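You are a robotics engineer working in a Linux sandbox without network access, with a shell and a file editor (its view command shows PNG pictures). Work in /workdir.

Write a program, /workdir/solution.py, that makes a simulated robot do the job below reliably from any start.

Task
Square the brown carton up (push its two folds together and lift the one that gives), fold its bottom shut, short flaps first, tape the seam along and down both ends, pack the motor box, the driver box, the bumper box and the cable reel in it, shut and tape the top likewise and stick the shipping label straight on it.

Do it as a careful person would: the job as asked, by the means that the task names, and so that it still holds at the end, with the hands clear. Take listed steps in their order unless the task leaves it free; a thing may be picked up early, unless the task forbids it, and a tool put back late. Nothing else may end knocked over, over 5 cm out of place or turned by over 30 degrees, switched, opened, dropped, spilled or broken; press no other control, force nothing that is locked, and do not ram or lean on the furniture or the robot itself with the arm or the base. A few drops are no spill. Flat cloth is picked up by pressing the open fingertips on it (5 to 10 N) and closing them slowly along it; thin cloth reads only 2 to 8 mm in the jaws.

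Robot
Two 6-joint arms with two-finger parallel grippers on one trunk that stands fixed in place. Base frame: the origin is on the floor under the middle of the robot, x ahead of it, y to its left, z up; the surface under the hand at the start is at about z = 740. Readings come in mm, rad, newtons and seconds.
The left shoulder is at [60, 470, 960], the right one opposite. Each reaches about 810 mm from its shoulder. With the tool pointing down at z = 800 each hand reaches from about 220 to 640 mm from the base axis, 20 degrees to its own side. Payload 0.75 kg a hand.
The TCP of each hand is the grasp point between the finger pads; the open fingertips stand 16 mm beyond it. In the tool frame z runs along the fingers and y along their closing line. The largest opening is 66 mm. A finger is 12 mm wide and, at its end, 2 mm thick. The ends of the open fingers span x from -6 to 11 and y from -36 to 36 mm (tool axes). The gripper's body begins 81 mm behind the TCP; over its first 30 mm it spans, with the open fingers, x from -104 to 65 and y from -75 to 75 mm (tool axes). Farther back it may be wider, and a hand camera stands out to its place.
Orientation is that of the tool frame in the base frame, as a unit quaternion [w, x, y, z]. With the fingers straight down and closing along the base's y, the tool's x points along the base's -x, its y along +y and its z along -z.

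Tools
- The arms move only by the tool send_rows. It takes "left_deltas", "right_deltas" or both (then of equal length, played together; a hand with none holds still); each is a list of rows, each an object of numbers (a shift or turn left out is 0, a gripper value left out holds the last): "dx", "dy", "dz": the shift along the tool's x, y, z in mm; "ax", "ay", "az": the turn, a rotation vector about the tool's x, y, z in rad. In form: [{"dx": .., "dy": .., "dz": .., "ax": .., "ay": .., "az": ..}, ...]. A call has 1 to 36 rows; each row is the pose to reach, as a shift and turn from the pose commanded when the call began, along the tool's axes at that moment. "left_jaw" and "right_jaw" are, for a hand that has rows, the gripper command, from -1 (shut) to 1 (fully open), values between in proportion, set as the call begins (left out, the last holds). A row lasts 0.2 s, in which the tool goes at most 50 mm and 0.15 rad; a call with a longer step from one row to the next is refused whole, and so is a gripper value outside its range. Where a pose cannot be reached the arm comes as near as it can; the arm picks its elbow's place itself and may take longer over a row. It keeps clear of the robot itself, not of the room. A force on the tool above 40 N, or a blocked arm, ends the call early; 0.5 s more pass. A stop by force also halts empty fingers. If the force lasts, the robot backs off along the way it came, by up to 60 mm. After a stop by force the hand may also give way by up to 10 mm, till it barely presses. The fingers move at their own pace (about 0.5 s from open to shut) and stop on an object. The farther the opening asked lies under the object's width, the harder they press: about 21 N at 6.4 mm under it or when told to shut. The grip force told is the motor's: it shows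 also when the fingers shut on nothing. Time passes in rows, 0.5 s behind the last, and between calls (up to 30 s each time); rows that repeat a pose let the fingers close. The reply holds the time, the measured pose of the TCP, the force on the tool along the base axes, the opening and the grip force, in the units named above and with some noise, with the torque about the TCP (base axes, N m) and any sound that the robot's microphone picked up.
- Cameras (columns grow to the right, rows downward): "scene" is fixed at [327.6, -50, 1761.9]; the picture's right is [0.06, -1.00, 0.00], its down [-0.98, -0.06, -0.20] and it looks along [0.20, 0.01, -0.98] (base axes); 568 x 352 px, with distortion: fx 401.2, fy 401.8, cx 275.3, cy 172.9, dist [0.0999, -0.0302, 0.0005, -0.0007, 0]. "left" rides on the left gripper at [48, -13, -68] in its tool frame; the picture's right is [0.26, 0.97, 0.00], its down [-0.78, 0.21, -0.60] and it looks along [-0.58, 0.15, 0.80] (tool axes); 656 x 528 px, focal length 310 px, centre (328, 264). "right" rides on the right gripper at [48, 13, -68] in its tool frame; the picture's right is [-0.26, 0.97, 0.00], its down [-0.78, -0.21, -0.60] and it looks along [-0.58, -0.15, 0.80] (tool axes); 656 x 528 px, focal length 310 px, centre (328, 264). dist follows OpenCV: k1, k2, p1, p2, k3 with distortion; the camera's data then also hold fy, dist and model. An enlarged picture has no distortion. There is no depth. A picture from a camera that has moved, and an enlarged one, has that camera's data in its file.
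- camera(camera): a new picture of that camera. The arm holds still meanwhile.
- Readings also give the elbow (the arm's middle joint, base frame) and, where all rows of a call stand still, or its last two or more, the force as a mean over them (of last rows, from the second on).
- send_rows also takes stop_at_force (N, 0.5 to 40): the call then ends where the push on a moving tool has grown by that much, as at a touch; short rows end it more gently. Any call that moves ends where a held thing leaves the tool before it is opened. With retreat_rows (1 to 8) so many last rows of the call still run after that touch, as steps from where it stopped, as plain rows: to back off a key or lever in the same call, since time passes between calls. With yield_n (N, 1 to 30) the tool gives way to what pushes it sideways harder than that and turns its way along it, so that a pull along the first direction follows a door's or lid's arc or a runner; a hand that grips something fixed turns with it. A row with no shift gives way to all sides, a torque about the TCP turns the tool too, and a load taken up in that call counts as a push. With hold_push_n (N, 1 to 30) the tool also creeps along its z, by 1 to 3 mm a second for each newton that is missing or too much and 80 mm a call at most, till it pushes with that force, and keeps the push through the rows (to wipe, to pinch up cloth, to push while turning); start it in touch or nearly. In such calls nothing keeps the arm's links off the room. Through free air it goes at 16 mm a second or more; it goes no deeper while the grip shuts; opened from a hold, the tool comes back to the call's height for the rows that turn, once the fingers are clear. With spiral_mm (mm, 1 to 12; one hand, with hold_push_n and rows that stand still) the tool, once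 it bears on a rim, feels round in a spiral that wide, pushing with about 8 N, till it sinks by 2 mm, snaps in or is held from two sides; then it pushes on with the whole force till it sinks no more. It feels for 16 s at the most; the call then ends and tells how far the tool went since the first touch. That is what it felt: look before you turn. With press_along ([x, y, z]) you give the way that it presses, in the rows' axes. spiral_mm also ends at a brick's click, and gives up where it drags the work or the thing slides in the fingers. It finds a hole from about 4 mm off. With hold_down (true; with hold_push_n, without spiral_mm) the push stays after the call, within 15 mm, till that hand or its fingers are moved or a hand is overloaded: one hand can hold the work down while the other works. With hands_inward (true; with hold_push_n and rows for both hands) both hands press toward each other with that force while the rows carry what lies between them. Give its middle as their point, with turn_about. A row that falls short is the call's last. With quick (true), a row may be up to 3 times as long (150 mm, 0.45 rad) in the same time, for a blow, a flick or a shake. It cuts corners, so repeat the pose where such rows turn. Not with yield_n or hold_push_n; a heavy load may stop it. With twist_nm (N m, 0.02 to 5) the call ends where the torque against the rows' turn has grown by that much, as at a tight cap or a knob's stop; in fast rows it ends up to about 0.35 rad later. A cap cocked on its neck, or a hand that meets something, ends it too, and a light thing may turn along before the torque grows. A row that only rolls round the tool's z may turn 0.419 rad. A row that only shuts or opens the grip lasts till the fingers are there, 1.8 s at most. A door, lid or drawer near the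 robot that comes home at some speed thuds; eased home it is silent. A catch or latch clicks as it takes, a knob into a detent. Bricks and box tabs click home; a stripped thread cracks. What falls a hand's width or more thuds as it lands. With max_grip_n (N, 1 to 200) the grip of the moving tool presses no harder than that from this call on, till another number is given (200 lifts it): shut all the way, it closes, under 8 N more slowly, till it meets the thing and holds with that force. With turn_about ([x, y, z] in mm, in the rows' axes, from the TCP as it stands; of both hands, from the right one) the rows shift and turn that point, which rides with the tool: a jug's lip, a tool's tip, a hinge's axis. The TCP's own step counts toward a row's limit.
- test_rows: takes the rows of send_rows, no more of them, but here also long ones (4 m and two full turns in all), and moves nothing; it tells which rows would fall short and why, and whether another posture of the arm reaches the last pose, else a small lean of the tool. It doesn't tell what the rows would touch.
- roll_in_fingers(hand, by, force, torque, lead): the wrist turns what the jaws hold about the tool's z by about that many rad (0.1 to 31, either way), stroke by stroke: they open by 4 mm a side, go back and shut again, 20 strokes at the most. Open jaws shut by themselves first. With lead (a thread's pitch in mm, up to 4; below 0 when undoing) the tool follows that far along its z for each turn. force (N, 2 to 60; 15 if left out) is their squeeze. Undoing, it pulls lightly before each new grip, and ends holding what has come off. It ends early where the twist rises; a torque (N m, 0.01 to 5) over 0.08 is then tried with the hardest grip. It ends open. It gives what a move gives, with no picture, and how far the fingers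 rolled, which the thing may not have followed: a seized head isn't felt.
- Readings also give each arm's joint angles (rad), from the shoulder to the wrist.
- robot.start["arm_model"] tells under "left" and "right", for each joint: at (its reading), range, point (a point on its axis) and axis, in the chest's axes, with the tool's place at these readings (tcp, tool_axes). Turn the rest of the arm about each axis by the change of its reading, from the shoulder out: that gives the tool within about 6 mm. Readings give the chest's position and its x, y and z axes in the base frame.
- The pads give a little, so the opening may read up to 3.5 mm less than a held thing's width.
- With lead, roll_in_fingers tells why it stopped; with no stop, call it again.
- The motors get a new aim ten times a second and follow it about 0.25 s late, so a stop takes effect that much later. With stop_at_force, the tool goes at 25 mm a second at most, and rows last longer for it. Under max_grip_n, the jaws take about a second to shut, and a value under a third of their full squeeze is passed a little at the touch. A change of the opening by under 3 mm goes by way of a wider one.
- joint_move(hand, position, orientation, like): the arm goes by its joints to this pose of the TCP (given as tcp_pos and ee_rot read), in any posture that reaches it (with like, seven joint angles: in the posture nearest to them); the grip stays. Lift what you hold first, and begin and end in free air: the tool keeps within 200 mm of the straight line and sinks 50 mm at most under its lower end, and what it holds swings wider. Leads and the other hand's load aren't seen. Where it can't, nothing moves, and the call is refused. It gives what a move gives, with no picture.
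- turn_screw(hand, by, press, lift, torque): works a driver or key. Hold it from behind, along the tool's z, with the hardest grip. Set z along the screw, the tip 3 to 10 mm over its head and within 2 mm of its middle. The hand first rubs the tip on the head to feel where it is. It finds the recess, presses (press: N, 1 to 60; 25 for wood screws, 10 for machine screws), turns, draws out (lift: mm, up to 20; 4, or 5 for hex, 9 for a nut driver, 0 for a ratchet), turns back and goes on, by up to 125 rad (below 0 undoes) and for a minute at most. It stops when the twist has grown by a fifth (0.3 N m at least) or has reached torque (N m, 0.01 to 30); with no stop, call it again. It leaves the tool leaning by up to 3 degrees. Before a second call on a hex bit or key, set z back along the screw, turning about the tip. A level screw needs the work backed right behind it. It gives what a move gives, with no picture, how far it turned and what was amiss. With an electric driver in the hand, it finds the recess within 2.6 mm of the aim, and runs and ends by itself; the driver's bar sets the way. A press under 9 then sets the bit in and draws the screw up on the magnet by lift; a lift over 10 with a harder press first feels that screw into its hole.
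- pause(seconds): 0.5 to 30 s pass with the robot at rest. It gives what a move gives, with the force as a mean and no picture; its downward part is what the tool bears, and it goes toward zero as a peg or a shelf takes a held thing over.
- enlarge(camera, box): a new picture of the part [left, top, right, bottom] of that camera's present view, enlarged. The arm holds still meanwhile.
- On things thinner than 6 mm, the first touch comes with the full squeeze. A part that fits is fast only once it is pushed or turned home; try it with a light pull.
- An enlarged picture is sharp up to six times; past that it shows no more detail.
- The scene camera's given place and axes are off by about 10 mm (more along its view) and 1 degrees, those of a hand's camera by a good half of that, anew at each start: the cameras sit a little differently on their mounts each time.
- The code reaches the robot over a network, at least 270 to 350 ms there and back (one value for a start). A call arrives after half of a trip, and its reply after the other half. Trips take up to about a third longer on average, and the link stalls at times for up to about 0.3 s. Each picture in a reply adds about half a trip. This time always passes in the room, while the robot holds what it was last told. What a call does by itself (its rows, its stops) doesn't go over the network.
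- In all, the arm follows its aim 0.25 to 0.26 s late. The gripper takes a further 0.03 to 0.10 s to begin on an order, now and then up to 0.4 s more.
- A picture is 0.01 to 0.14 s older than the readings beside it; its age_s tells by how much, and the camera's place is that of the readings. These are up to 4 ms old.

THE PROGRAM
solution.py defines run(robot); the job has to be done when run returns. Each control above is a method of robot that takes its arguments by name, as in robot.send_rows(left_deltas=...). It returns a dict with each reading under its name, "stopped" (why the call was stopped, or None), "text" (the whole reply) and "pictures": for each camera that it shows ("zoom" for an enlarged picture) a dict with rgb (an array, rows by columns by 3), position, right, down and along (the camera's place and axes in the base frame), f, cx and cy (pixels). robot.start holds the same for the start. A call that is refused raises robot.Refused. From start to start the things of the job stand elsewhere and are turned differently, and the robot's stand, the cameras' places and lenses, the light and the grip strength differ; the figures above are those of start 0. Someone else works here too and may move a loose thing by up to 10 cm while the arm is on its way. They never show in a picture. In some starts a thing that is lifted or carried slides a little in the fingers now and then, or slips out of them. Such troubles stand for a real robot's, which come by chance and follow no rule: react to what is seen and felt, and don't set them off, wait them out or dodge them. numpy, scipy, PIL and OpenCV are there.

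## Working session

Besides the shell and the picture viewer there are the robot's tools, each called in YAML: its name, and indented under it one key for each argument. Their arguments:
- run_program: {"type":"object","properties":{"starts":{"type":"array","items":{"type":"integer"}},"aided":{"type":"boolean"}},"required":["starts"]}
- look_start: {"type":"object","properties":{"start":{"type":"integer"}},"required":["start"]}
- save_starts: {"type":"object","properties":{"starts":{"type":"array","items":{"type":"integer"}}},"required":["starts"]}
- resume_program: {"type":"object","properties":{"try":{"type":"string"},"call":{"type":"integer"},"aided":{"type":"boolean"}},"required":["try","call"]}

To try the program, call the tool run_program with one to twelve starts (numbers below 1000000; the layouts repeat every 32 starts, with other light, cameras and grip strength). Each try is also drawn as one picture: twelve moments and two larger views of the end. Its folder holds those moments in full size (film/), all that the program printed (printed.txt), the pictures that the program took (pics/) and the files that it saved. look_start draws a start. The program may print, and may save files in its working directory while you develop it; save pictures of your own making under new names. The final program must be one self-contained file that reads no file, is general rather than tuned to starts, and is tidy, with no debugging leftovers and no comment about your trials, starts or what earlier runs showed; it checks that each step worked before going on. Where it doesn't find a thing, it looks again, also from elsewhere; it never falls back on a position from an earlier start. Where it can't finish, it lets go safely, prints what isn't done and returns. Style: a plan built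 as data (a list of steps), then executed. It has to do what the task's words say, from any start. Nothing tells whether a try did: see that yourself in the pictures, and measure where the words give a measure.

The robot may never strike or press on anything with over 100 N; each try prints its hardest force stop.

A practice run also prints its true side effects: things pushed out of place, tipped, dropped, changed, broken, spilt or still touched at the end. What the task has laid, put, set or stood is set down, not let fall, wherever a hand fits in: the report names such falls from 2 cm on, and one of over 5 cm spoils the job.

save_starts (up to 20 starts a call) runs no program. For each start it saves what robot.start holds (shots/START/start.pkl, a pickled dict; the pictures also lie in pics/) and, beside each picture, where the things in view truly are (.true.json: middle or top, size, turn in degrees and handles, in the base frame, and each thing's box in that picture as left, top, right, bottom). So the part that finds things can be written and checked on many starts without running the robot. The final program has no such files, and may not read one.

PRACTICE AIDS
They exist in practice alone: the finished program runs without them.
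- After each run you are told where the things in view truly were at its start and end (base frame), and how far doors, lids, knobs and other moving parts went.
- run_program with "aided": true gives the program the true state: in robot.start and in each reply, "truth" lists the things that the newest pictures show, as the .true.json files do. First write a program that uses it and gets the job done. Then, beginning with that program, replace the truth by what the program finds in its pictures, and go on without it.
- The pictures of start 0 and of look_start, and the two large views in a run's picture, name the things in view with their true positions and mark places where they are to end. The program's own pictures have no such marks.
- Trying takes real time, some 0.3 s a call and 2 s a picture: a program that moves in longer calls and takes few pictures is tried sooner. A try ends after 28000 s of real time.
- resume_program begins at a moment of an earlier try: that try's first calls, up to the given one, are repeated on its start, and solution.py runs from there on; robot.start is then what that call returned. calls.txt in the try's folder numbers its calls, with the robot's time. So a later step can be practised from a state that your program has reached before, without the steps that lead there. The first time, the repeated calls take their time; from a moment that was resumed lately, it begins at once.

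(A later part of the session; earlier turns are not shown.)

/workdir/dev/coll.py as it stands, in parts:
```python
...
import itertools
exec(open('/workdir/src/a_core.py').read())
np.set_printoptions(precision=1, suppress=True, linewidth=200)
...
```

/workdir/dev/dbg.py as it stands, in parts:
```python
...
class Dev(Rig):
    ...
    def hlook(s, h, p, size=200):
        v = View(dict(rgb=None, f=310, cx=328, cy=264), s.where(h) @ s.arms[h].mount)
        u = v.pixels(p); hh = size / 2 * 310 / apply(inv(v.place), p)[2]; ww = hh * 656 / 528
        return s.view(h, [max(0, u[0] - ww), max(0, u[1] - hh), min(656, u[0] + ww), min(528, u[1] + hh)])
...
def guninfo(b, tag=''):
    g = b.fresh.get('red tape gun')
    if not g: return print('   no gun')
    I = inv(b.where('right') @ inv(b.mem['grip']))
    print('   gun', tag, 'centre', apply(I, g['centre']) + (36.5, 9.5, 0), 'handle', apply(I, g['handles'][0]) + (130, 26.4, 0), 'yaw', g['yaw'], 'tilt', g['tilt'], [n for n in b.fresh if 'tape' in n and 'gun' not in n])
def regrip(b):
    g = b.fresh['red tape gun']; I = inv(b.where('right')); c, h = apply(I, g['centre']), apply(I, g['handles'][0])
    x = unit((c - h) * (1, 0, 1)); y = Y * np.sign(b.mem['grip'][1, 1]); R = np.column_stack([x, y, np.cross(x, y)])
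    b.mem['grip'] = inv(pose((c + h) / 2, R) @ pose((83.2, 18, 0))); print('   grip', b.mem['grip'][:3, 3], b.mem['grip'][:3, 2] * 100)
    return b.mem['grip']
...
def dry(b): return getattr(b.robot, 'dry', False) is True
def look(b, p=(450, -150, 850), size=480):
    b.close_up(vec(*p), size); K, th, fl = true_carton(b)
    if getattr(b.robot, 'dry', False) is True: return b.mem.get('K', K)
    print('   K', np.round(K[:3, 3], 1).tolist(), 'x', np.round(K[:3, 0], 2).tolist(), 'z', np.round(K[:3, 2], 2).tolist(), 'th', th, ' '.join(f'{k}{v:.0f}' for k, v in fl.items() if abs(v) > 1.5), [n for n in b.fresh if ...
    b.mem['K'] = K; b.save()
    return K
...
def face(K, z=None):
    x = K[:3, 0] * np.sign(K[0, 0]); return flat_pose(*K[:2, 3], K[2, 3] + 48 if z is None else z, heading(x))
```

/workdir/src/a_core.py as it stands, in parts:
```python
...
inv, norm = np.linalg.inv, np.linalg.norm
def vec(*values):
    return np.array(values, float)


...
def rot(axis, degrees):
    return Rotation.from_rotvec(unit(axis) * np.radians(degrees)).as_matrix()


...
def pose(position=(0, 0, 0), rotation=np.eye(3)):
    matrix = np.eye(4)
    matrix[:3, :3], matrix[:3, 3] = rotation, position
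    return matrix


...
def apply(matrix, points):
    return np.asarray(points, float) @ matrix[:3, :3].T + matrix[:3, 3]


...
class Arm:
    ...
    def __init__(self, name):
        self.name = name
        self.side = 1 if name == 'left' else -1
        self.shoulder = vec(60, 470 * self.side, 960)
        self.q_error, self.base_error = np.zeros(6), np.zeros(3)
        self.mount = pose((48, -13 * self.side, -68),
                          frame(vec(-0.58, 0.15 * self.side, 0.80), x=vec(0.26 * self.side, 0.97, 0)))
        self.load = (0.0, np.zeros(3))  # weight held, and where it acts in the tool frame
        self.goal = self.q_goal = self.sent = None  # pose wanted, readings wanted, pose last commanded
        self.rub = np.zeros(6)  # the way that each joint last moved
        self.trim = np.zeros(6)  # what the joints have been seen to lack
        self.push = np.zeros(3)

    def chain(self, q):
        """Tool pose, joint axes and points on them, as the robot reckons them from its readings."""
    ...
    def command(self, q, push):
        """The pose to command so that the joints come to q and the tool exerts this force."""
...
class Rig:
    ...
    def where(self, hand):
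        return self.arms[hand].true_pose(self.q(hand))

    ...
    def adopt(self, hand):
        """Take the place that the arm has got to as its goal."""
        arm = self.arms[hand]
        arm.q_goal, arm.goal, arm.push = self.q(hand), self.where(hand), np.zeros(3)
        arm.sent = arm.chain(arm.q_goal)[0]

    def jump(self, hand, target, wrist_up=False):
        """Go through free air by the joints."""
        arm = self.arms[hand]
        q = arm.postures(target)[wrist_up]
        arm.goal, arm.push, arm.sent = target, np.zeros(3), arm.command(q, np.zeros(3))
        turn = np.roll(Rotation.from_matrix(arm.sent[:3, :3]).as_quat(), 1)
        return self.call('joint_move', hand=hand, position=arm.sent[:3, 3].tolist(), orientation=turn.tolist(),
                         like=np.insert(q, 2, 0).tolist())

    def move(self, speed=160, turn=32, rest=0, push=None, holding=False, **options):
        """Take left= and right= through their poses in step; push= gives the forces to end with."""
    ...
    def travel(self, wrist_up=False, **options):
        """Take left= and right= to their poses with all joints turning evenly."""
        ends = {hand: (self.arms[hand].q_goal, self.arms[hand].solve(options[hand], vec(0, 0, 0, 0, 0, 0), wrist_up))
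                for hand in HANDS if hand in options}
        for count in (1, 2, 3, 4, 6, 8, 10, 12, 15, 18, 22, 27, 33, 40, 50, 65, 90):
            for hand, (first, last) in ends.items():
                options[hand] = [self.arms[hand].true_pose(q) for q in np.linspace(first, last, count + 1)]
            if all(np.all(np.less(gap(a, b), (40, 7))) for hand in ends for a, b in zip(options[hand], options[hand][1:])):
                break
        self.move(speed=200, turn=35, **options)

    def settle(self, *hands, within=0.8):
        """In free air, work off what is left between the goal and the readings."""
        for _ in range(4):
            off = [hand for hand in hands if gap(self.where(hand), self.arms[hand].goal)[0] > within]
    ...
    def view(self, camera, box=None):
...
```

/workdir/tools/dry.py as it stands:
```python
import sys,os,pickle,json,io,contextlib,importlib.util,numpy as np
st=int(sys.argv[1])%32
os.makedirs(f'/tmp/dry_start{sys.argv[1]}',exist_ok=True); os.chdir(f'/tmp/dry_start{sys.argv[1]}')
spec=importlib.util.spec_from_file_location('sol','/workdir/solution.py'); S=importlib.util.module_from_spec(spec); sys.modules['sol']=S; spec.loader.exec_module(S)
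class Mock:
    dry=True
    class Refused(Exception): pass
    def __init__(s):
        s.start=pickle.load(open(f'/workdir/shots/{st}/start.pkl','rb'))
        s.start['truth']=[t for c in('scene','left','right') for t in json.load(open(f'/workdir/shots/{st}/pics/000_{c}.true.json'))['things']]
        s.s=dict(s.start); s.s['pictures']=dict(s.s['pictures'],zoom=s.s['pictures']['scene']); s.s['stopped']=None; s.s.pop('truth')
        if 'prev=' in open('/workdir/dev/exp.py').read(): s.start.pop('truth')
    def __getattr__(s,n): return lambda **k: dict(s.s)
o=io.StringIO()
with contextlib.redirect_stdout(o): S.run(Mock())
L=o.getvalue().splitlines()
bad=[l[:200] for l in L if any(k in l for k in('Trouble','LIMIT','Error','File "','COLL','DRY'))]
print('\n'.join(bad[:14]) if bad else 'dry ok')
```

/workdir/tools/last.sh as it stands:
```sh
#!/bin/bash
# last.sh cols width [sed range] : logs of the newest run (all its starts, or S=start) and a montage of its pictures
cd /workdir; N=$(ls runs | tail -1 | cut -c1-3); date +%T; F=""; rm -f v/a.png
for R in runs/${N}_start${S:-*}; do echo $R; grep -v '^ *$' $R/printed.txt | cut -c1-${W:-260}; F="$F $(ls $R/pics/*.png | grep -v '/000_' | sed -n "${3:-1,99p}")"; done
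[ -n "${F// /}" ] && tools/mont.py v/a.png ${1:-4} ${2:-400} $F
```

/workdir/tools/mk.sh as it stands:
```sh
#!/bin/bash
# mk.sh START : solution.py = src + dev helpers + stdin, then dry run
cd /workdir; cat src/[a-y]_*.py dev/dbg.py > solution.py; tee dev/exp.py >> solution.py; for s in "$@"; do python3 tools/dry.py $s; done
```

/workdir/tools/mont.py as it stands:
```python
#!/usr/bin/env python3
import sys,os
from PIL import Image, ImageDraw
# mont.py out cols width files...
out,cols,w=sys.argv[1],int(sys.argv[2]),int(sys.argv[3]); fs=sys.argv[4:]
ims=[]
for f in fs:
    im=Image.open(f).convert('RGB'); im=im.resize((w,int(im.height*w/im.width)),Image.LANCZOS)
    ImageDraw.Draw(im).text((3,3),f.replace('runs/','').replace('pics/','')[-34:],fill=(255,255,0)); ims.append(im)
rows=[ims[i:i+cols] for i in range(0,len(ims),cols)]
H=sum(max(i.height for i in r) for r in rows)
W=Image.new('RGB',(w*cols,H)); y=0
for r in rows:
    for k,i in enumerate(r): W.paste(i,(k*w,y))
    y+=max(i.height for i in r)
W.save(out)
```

View /workdir/v/a.png

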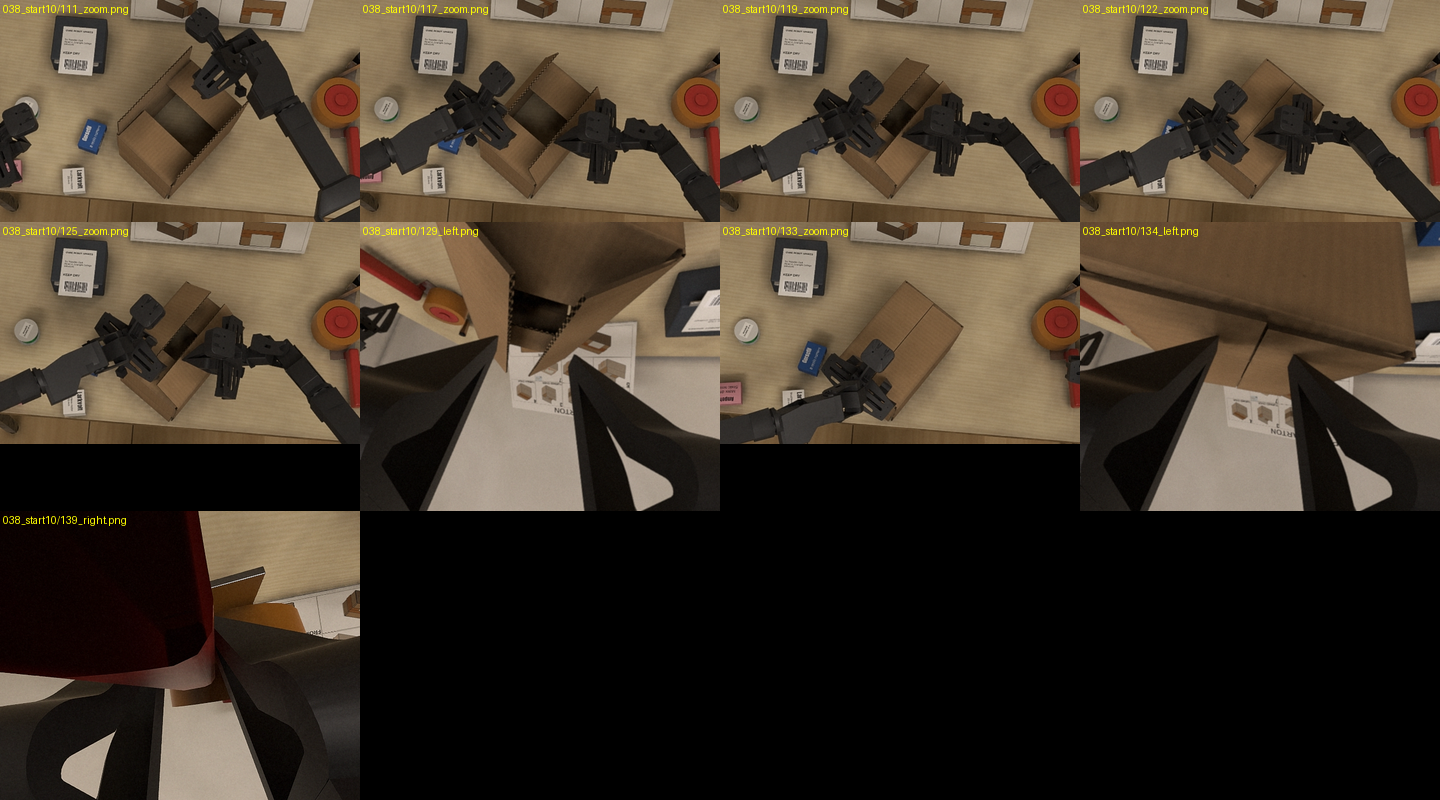

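```bash
cd /workdir
python3 - <<'EOF'
s=open('src/a_core.py').read()
s=s.replace("        arm.sent = arm.chain(arm.q_goal)[0]\n","        arm.sent, arm.adrift = arm.command(arm.q_goal, arm.push), True\n")
s=s.replace("        self.push = np.zeros(3)\n","        self.push = np.zeros(3)\n        self.adrift = False  # the pose last commanded is known only roughly\n",1)
s=s.replace("        turn = np.roll(","        arm.adrift = False\n        turn = np.roll(")
s=s.replace("        self.move(speed=200, turn=35, **options)\n","""        self.move(speed=200, turn=35, **options)
        for hand in ends:
            if self.arms[hand].adrift:
                self.jump(hand, self.arms[hand].goal, wrist_up)
""")
open('src/a_core.py','w').write(s)
EOF
cat >> dev/dbg.py <<'EOF'
ROLLER = vec(105, -61, 0)
def gunpose(F, grip, x, z, a=0, y=0): return F @ pose((x, y, z), rot(Y, a) @ np.column_stack([-Z, X, -Y])) @ pose(-ROLLER) @ grip
def roller(b, F): 
    M = inv(F) @ b.where('right') @ inv(b.mem['grip']); print('   roller', apply(M, ROLLER), 'axis', M[:3, 2] * 57.3)
EOF
tools/mk.sh 10 <<'EOF'
def main(robot):
    b=Dev(robot,prev=('038_start10',108)); F=face(b.mem['K']); grip=b.mem['grip']
    gun=lambda *a: gunpose(F,grip,*a); P=lambda x,z: dict(right=F[:3,:3]@vec(x,0,z))
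    b.arms['right'].adrift=True
    b.travel(right=gun(160,-20,35),tag='up'); b.view('right')
    if not dry(b): grip=regrip(b)
    b.move(right=gun(135,-50,35),speed=40); roller(b,F)
    b.move(right=gun(126,-50,35),speed=15,push=P(-5,0),rest=5,tag='wall'); roller(b,F); look(b); guninfo(b)
    b.move(right=gun(126,0,30),speed=25,push=P(-5,1),tag='rise'); roller(b,F); look(b); guninfo(b)
    b.move(right=[gun(122,10,28),gun(110,14,25)],speed=20,push=P(-1,-5),tag='edge'); roller(b,F)
    b.move(right=gun(50,14,10),speed=30,push=P(-2,-5),tag='top'); roller(b,F); look(b); guninfo(b); b.hlook('left',apply(F,(80,0,10)),150)
    b.move(right=gun(-20,14,10),speed=30,push=P(-2,-5),tag='top'); roller(b,F); look(b,size=300); guninfo(b); b.view('right'); print(b.reading['text'][-200:])
EOF
```

```text
dry ok
```

resume_program:
  try: "038_start10"
  call: 108
  aided: true

```text
start 10: the program ran to its end; ended at 271 s after 15 calls; force stops 0; side effects: spares carton back bottom is still touched; spares carton front bottom is still touched; spares gun is still touched; picture: runs/039_start10/film.png
truly, at the start (base frame, mm): brown carton middle [470.0, -125.0, 742.0], turned -90.0 degrees; motor box middle [311.0, 81.0, 759.0], turned -171.0 degrees; brown carton inside top [428.0, -125.0, 818.0], turned -90.0 degrees; driver box middle [320.0, 238.0, 751.0], turned 98.0 degrees; bumper box middle [414.0, 36.0, 756.0], turned -30.0 degrees; cable reel middle [467.0, 207.0, 757.0], turned -19.0 degrees; shipping label middle [600.0, 100.0, 815.0], turned -90.0 degrees; brown carton left bottom flap middle [388.0, -90.0, 748.0], turned to 0.0 degrees (shut 90.0, open 0.0); brown carton front bottom flap middle [384.0, -125.0, 742.0], turned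 to 0.0 degrees (shut 90.0, open 0.0); brown carton back bottom flap middle [384.0, -275.0, 751.0], turned to 0.0 degrees (shut 90.0, open 0.0); brown carton left wall middle [470.0, -90.0, 748.0], turned to 2.0 degrees (shut 90.0, open 0.0); brown carton back wall middle [470.0, -275.0, 751.0], turned to 178.0 degrees (shut 90.0, open 0.0); label feeder middle [626.0, 100.0, 777.0], turned -90.0 degrees; brown carton left top flap middle [552.0, -90.0, 748.0], turned to 0.0 degrees (shut 90.0, open 0.0); brown carton front top flap middle [556.0, -125.0, 742.0], turned to 0.0 degrees (shut 90.0, open 0.0); brown carton back top flap middle [556.0, -275.0, 751.0], turned to 0.0 degrees (shut 90.0, open 0.0)
truly, at the end (base frame, mm): brown carton middle [461.0, -80.0, 868.0], turned 145.0 degrees; motor box middle [311.0, 81.0, 759.0], turned -171.0 degrees; brown carton inside top [416.0, -142.0, 910.0], turned 145.0 degrees; driver box middle [320.0, 238.0, 751.0], turned 98.0 degrees; bumper box middle [417.0, 51.0, 756.0], turned -15.0 degrees; cable reel middle [467.0, 207.0, 757.0], turned -19.0 degrees; shipping label middle [600.0, 100.0, 815.0], turned -90.0 degrees; brown carton right bottom flap middle [353.0, -99.0, 909.0], turned to 90.1 degrees (shut 90.0, open 0.0); red tape gun middle [512.0, -216.0, 1055.0], turned -60.0 degrees; brown carton right wall middle [324.0, -78.0, 863.0], turned to 88.4 degrees (shut 90.0, open 0.0); brown carton back bottom flap middle [390.0, -171.0, 916.0], turned to 90.3 degrees (shut 90.0, open 0.0); brown carton front bottom flap middle [438.0, -110.0, 916.0], turned to 90.3 degrees (shut 90.0, open 0.0); brown carton back wall middle [370.0, -203.0, 868.0], turned to 91.6 degrees (shut 90.0, open 0.0); brown carton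 right top flap middle [327.0, -79.0, 781.0], turned to -0.0 degrees (shut 90.0, open 0.0); brown carton left bottom flap middle [475.0, -182.0, 915.0], turned to 90.2 degrees (shut 90.0, open 0.0); brown carton front top flap middle [466.0, -79.0, 782.0], turned to -5.5 degrees (shut 90.0, open 0.0)
truly, parts that move: brown carton left bottom flap turns from 90 (shut) to 0 (open) degrees: 0 at the start, 0 to 146.7 on the way, 90.2 at the end; brown carton front bottom flap turns from 90 (shut) to 0 (open) degrees: 0 at the start, 0 to 90.3 on the way, 90.3 at the end; brown carton back bottom flap turns from 90 (shut) to 0 (open) degrees: 0 at the start, -0.4 to 90.3 on the way, 90.3 at the end; brown carton left wall turns from 90 (shut) to 0 (open) degrees: 2 at the start, 2 to 88.5 on the way, 88.2 at the end; brown carton back wall turns from 90 (shut) to 0 (open) degrees: 178 at the start, 91.5 to 178 on the way, 91.6 at the end; brown carton left top flap turns from 90 (shut) to 0 (open) degrees: 0 at the start, 0 to 0 on the way, 0 at the end; brown carton front top flap turns from 90 (shut) to 0 (open) degrees: 0 at the start, -5.5 to 1.1 on the way, -5.5 at the end; brown carton back top flap turns from 90 (shut) to 0 (open) degrees: 0 at the start, 0 to 7.3 on the way, 7.3 at the end
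```

```bash
cd /workdir && tools/last.sh 3 480 3,99p
```

```text
16:38:43
runs/039_start10
[109 t=248] up |r p[666 -302 1024] e[2.3 0.3 9.1] F[-11 0 -5] w21.8
   grip [-66.5 -25.6  -1.3] [ 66.1   0.  -75. ]
   roller [133.6   0.3 -51.9] axis [ -0.  -57.3   0.2]
[113 t=254] wall |r p[631 -276 983] e[-4.1 3.9 0.8] F[14 -2 -4] w21.8
   roller [120.9  -1.5 -49.7] axis [  1.  -57.3   0. ]
   K [425.4, -137.1, 864.0] x [0.82, -0.57, 0.0] z [0.0, -0.0, -1.0] th 88.2 lB90 bB90 rB90 fB90 
   gun  centre [-1.2  1.9 -0.5] handle [-1.   0.6 -0.7] yaw 147.0 tilt 90 []
[115 t=258] rise |r p[621 -267 1048] e[-4.5 6.5 4.7] F[2 -2 -7] w22.1
   roller [119.4   0.5   4.1] axis [  1.2 -57.3  -0. ]
   K [425.5, -137.1, 864.0] x [0.82, -0.57, 0.0] z [0.0, 0.0, -1.0] th 88.2 lB90 bB90 rB90 fB90 
   gun  centre [-2.2  0.7 -1.1] handle [-0.7 -2.6 -0.5] yaw 146.0 tilt 90 []
[117 t=261] edge |r p[607 -267 1051] e[4.1 -9.1 -15.1] F[15 -1 -2] w22.1
   roller [119.   -8.8  -1.3] axis [ -0.4 -57.3   1.8]
[118 t=266] top |r p[533 -220 1076] e[11.8 -19. -12.4] F[15 -3 -3] w26.6
   roller [ 75.6 -12.6  -0.3] axis [ -0.7 -57.3   1.5]
   K [422.3, -138.3, 865.4] x [0.82, -0.57, 0.01] z [0.01, -0.01, -1.0] th 88.2 lB90 bB90 bT3 rB90 fB90 
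   gun  centre [-4.1 10.  -0.9] handle [  4.2 -13.5  -3.2] yaw -70.0 tilt 84 []
[121 t=270] top |r p[488 -194 1082] e[25.1 -32.9 -6.5] F[19 -5 -1] w34.7
   roller [ 32.4 -13.3   2.8] axis [ -2.1 -57.3   0.8]
   K [415.8, -141.8, 868.0] x [0.82, -0.57, 0.05] z [0.04, -0.03, -1.0] th 88.4 lB90 bB90 bT7 rB90 fB90 
   gun  centre [-5.9 18.3  1.5] handle [ 11.6 -22.2  -7.4] yaw -60.0 tilt 76 []
bow: [134.0, -439.1, 1254.8]
right joints allow a turn about the tool's z of: [0.524, -5.411]
chest position: [-0.1, -0.0, 960.0]
chest axes: [[1.0, 0.0, 0.0001], [0.0, 1.0, 0.0], [-0.0001, 0.0, 1.0]]
```

View /workdir/v/a.png

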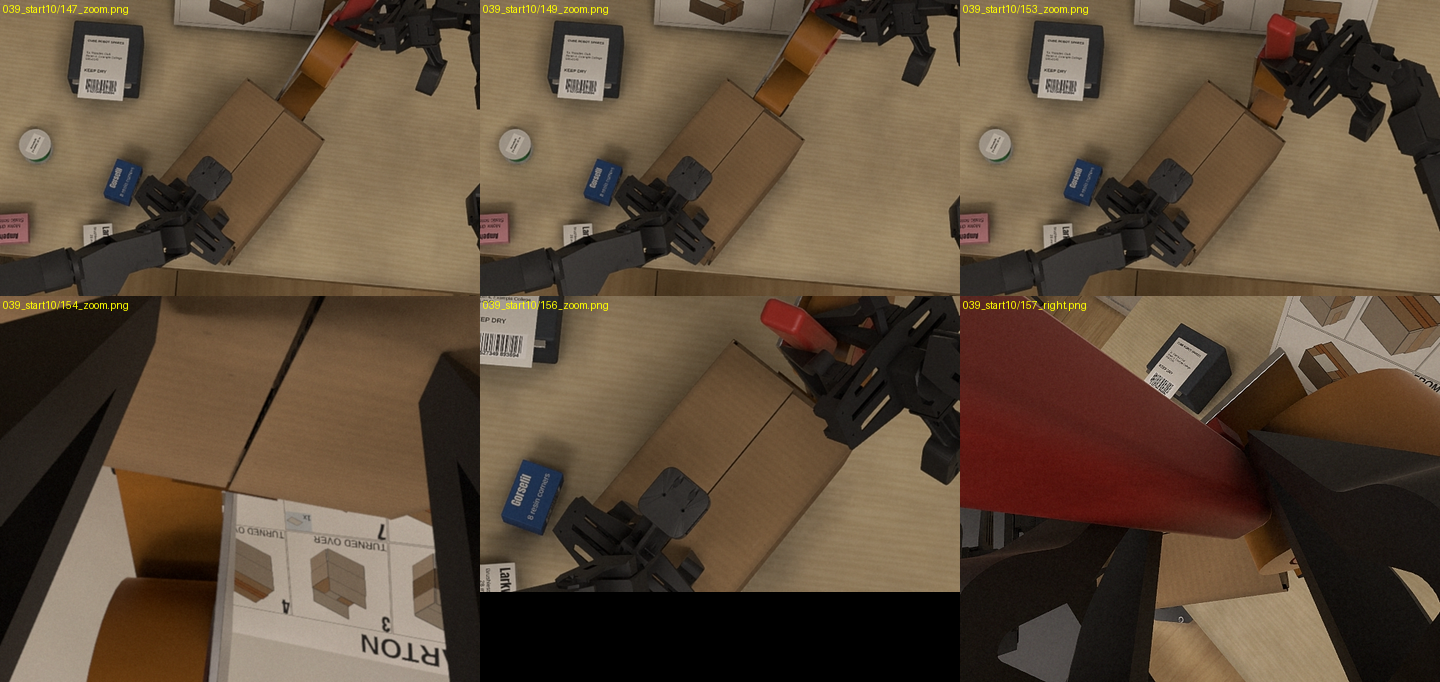

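```bash
cd /workdir && tools/mk.sh 10 <<'EOF'
def main(robot):
    b=Dev(robot,prev=('039_start10',116)); F=face(b.mem['K']); grip=b.mem['grip']
    gun=lambda *a: gunpose(F,grip,*a); P=lambda x,z: dict(right=F[:3,:3]@vec(x,0,z))
    b.move(right=gun(128,45,25),speed=20,push=P(0,2),tag='lift'); roller(b,F); b.hlook('left',apply(F,(114,0,25)),150); guninfo(b); b.view('right')
    b.move(right=gun(70,35,10),speed=25,push=P(-2,0),tag='over'); roller(b,F); look(b,size=300); guninfo(b); b.hlook('left',apply(F,(80,0,20)),150)
    b.move(right=gun(60,14,0),speed=25,push=P(-2,-4),tag='down'); roller(b,F)
    b.move(right=gun(-20,14,0),speed=30,push=P(-2,-4),tag='top'); roller(b,F); look(b,size=300); guninfo(b); b.view('right')
EOF
```

```text
dry ok
```

resume_program:
  try: "039_start10"
  call: 116
  aided: true

```text
start 10: the program ran to its end; ended at 276 s after 10 calls; force stops 0; side effects: spares carton back bottom is still touched; spares carton front bottom is still touched; spares gun is still touched; picture: runs/040_start10/film.png
truly, at the start (base frame, mm): brown carton middle [470.0, -125.0, 742.0], turned -90.0 degrees; motor box middle [311.0, 81.0, 759.0], turned -171.0 degrees; brown carton inside top [428.0, -125.0, 818.0], turned -90.0 degrees; driver box middle [320.0, 238.0, 751.0], turned 98.0 degrees; bumper box middle [414.0, 36.0, 756.0], turned -30.0 degrees; cable reel middle [467.0, 207.0, 757.0], turned -19.0 degrees; shipping label middle [600.0, 100.0, 815.0], turned -90.0 degrees; brown carton left bottom flap middle [388.0, -90.0, 748.0], turned to 0.0 degrees (shut 90.0, open 0.0); brown carton front bottom flap middle [384.0, -125.0, 742.0], turned to 0.0 degrees (shut 90.0, open 0.0); brown carton back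 bottom flap middle [384.0, -275.0, 751.0], turned to 0.0 degrees (shut 90.0, open 0.0); brown carton left wall middle [470.0, -90.0, 748.0], turned to 2.0 degrees (shut 90.0, open 0.0); brown carton back wall middle [470.0, -275.0, 751.0], turned to 178.0 degrees (shut 90.0, open 0.0); label feeder middle [626.0, 100.0, 777.0], turned -90.0 degrees; brown carton left top flap middle [552.0, -90.0, 748.0], turned to 0.0 degrees (shut 90.0, open 0.0); brown carton front top flap middle [556.0, -125.0, 742.0], turned to 0.0 degrees (shut 90.0, open 0.0); brown carton back top flap middle [556.0, -275.0, 751.0], turned to 0.0 degrees (shut 90.0, open 0.0)
truly, at the end (base frame, mm): brown carton middle [471.0, -75.0, 864.0], turned 145.0 degrees; motor box middle [311.0, 81.0, 759.0], turned -171.0 degrees; brown carton inside top [427.0, -138.0, 906.0], turned 145.0 degrees; driver box middle [320.0, 238.0, 751.0], turned 98.0 degrees; bumper box middle [417.0, 51.0, 756.0], turned -15.0 degrees; cable reel middle [467.0, 207.0, 757.0], turned -19.0 degrees; shipping label middle [600.0, 100.0, 815.0], turned -90.0 degrees; brown carton right bottom flap middle [364.0, -96.0, 908.0], turned to 90.1 degrees (shut 90.0, open 0.0); red tape gun middle [449.0, -154.0, 1067.0], turned -111.0 degrees; brown carton right wall middle [333.0, -73.0, 864.0], turned to 88.2 degrees (shut 90.0, open 0.0); brown carton back bottom flap middle [402.0, -167.0, 912.0], turned to 90.3 degrees (shut 90.0, open 0.0); brown carton front bottom flap middle [449.0, -106.0, 912.0], turned to 90.3 degrees (shut 90.0, open 0.0); brown carton back wall middle [380.0, -199.0, 864.0], turned to 91.8 degrees (shut 90.0, open 0.0); brown carton left bottom flap middle [487.0, -178.0, 908.0], turned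 to 90.2 degrees (shut 90.0, open 0.0); brown carton back top flap middle [380.0, -199.0, 778.0], turned to 0.7 degrees (shut 90.0, open 0.0); brown carton left wall middle [517.0, -201.0, 864.0], turned to 88.2 degrees (shut 90.0, open 0.0)
truly, parts that move: brown carton left bottom flap turns from 90 (shut) to 0 (open) degrees: 0 at the start, 0 to 90.2 on the way, 90.2 at the end; brown carton front bottom flap turns from 90 (shut) to 0 (open) degrees: 0 at the start, 0 to 90.3 on the way, 90.3 at the end; brown carton back bottom flap turns from 90 (shut) to 0 (open) degrees: 0 at the start, 0 to 90.3 on the way, 90.3 at the end; brown carton left wall turns from 90 (shut) to 0 (open) degrees: 2 at the start, 2 to 88.2 on the way, 88.2 at the end; brown carton back wall turns from 90 (shut) to 0 (open) degrees: 178 at the start, 91.8 to 178 on the way, 91.8 at the end; brown carton left top flap turns from 90 (shut) to 0 (open) degrees: 0 at the start, 0 to 0 on the way, 0 at the end; brown carton front top flap turns from 90 (shut) to 0 (open) degrees: 0 at the start, 0 to 0 on the way, 0 at the end; brown carton back top flap turns from 90 (shut) to 0 (open) degrees: 0 at the start, 0 to 0.8 on the way, 0.7 at the end
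```

```bash
cd /workdir && tools/last.sh 3 480 2,99p
```

```text
16:50:04
runs/040_start10
[117 t=262] lift |r p[617 -269 1106] e[-0.6 -0.3 8.9] F[-1 0 -8] w22.1
   roller [129.1   1.5  52.8] axis [ -0.1 -57.3  -0.7]
   gun  centre [-0.9  0.4 -0.1] handle [-0.2 -3.2  0.8] yaw 143.0 tilt 91 []
[120 t=268] over |r p[534 -208 1109] e[-3.2 5. -0.9] F[10 3 -1] w21.8
   roller [64.4  0.3 34.1] axis [  1.1 -57.3   0.3]
   K [425.4, -137.0, 864.0] x [0.82, -0.57, 0.0] z [0.0, -0.0, -1.0] th 88.2 lB90 bB90 rB90 fB90 
   gun  centre [ 1.3  1.3 -0.4] handle [ 1.6 -0.6  0.3] yaw 147.0 tilt 90 []
[123 t=271] down |r p[501 -187 1098] e[-3.6 3.6 0.9] F[7 1 2] w21.8
   roller [54.4  0.3 15.1] axis [  0.8 -57.3   0. ]
[124 t=275] top |r p[436 -142 1097] e[-3.3 2.6 -0.1] F[6 2 3] w21.8
   roller [-23.8  -1.3  13.8] axis [  0.7 -57.3   0.4]
   K [425.4, -137.0, 864.0] x [0.82, -0.57, 0.0] z [0.0, -0.0, -1.0] th 88.2 lB90 bB90 rB90 fB90 
   gun  centre [0.5 1.5 0.9] handle [0.9 0.8 0.1] yaw -111.0 tilt 90 []
```

View /workdir/v/a.png

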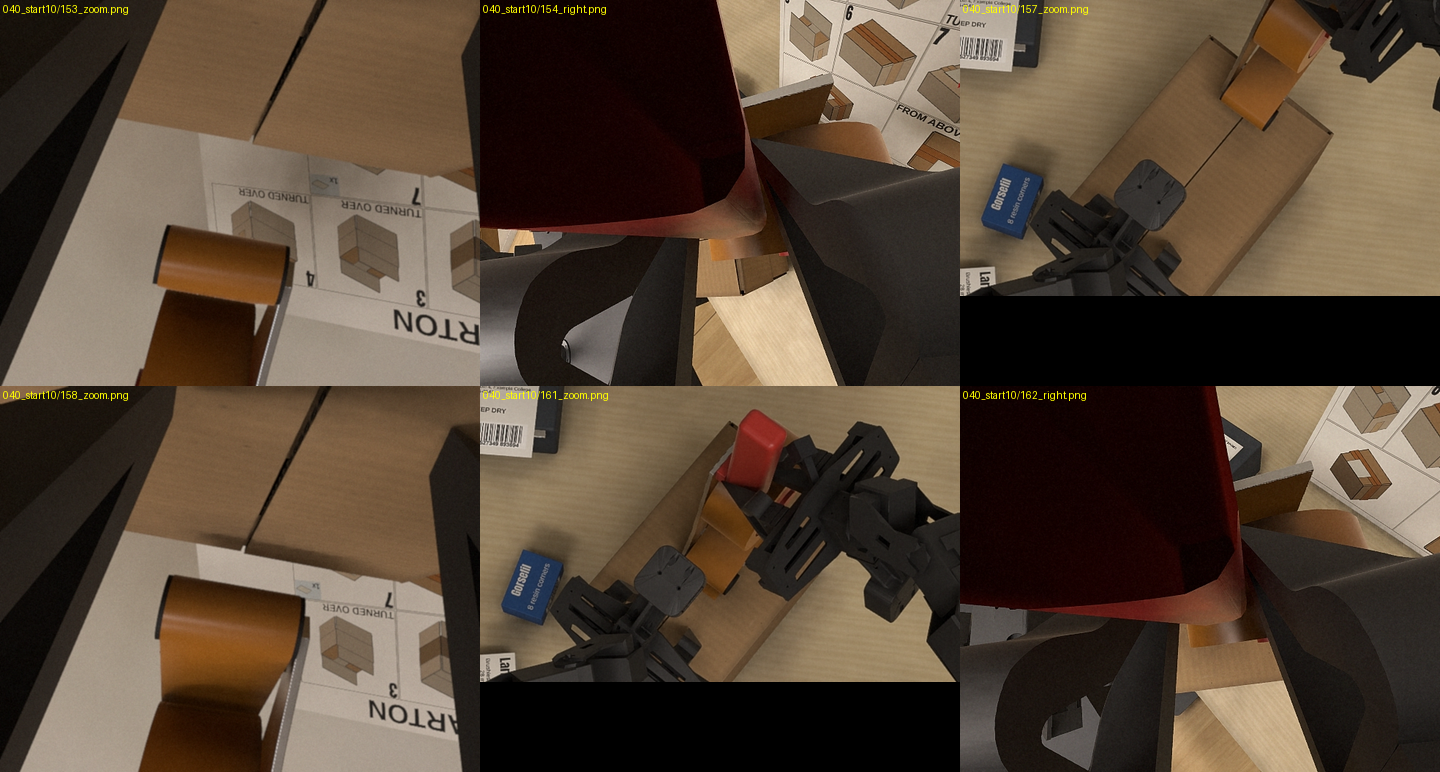

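```bash
cd /workdir && ls runs/025_start10/pics/*.png && tools/mont.py v/a.png 2 640 $(ls runs/025_start10/pics/*zoom.png)
```

```text
runs/025_start10/pics/000_left.png
runs/025_start10/pics/000_right.png
runs/025_start10/pics/000_scene.png
runs/025_start10/pics/005_zoom.png
runs/025_start10/pics/007_zoom.png
runs/025_start10/pics/010_zoom.png
runs/025_start10/pics/013_zoom.png
```

View /workdir/v/a.png

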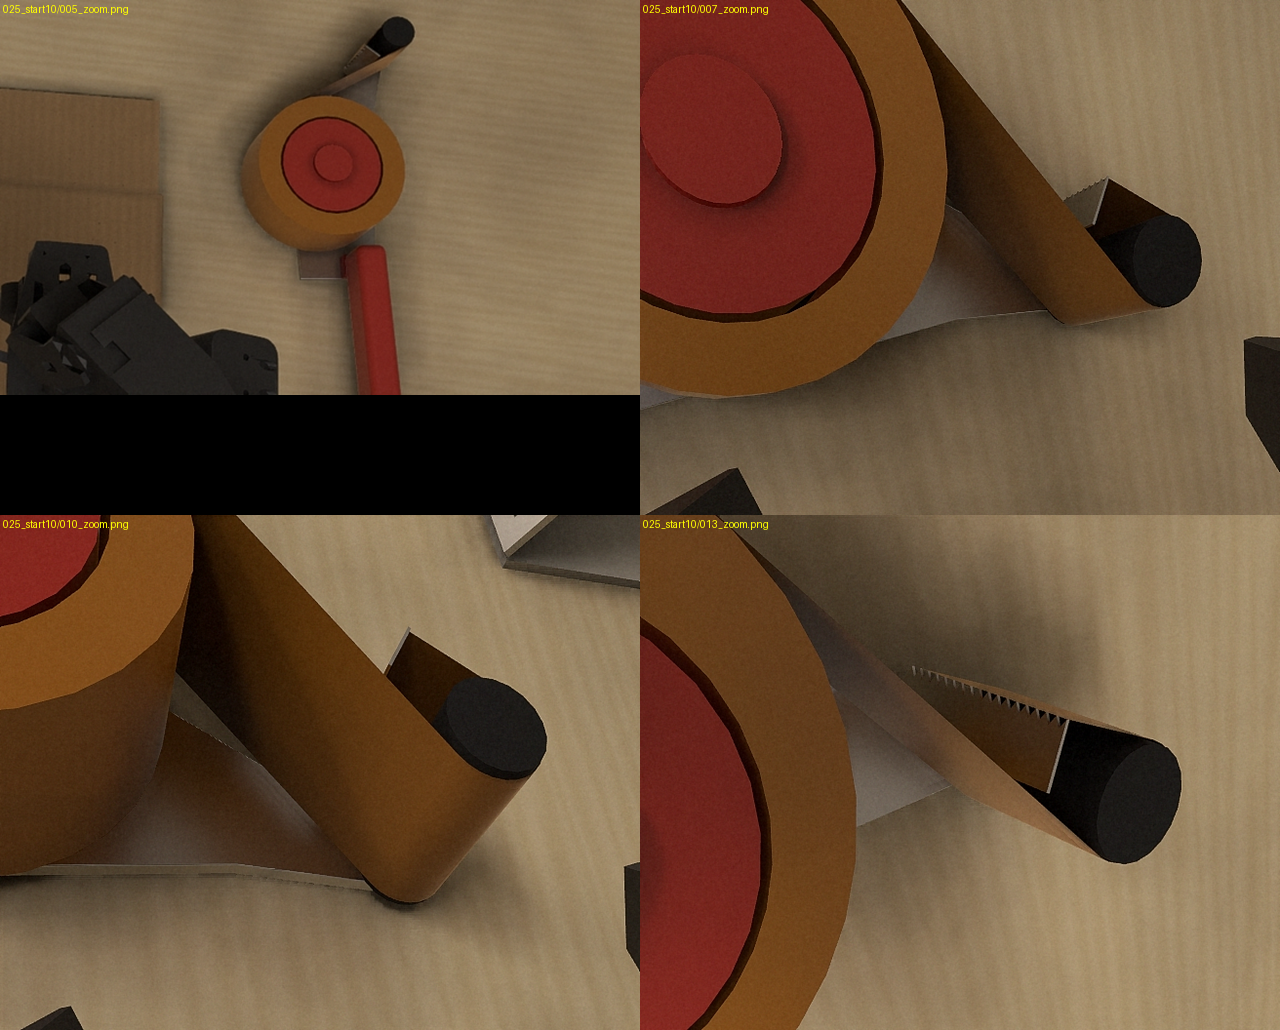

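```bash
cd /workdir && tools/mk.sh 10 <<'EOF'
def main(robot):
    b=Dev(robot,prev=('039_start10',116)); F=face(b.mem['K']); grip=b.mem['grip']
    gun=lambda *a: gunpose(F,grip,*a); P=lambda x,z: dict(right=F[:3,:3]@vec(x,0,z))
    def see(): b.hlook('left',apply(F,(100,0,20)),130); guninfo(b); print([ (k,v) for k,v in b.reading.items() if 'ound' in k or 'heard' in k])
    b.move(right=gun(145,0,20),speed=40)
    b.move(right=gun(135,-45,0),speed=40); b.move(right=gun(124,-45,0),speed=15,push=P(-4,0),rest=12,tag='wall0'); roller(b,F)
    b.move(right=gun(124,-8,0),speed=12,push=P(-4,0)); roller(b,F); b.move(right=gun(128,30,0),speed=20,tag='lift'); see()
    b.move(right=gun(75,25,0),speed=40); b.move(right=gun(75,14,0),speed=15,push=P(0,-14),rest=15,tag='hard')
    b.move(right=gun(40,14,0),speed=12,push=P(0,-14),tag='roll'); b.move(right=gun(20,35,0),speed=20); see()
    if not dry(b): grip=regrip(b)
    b.move(right=gun(80,25,-20),speed=40); b.move(right=gun(80,14,-20),speed=15,push=P(0,-6))
    b.move(right=[gun(80,14,a) for a in range(-15,58,6)],turn=10,push=P(0,-5),rest=10,tag='rock'); roller(b,F); see()
    b.move(right=[gun(80-(55-a),14,a) for a in range(55,0,-6)],turn=15,push=P(0,-5),tag='back'); b.move(right=gun(10,40,0),speed=20,tag='lift'); see()
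    b.move(right=gun(10,60,0,-70),speed=30,tag='aside'); look(b,size=300)
EOF
```

```text
dry ok
```

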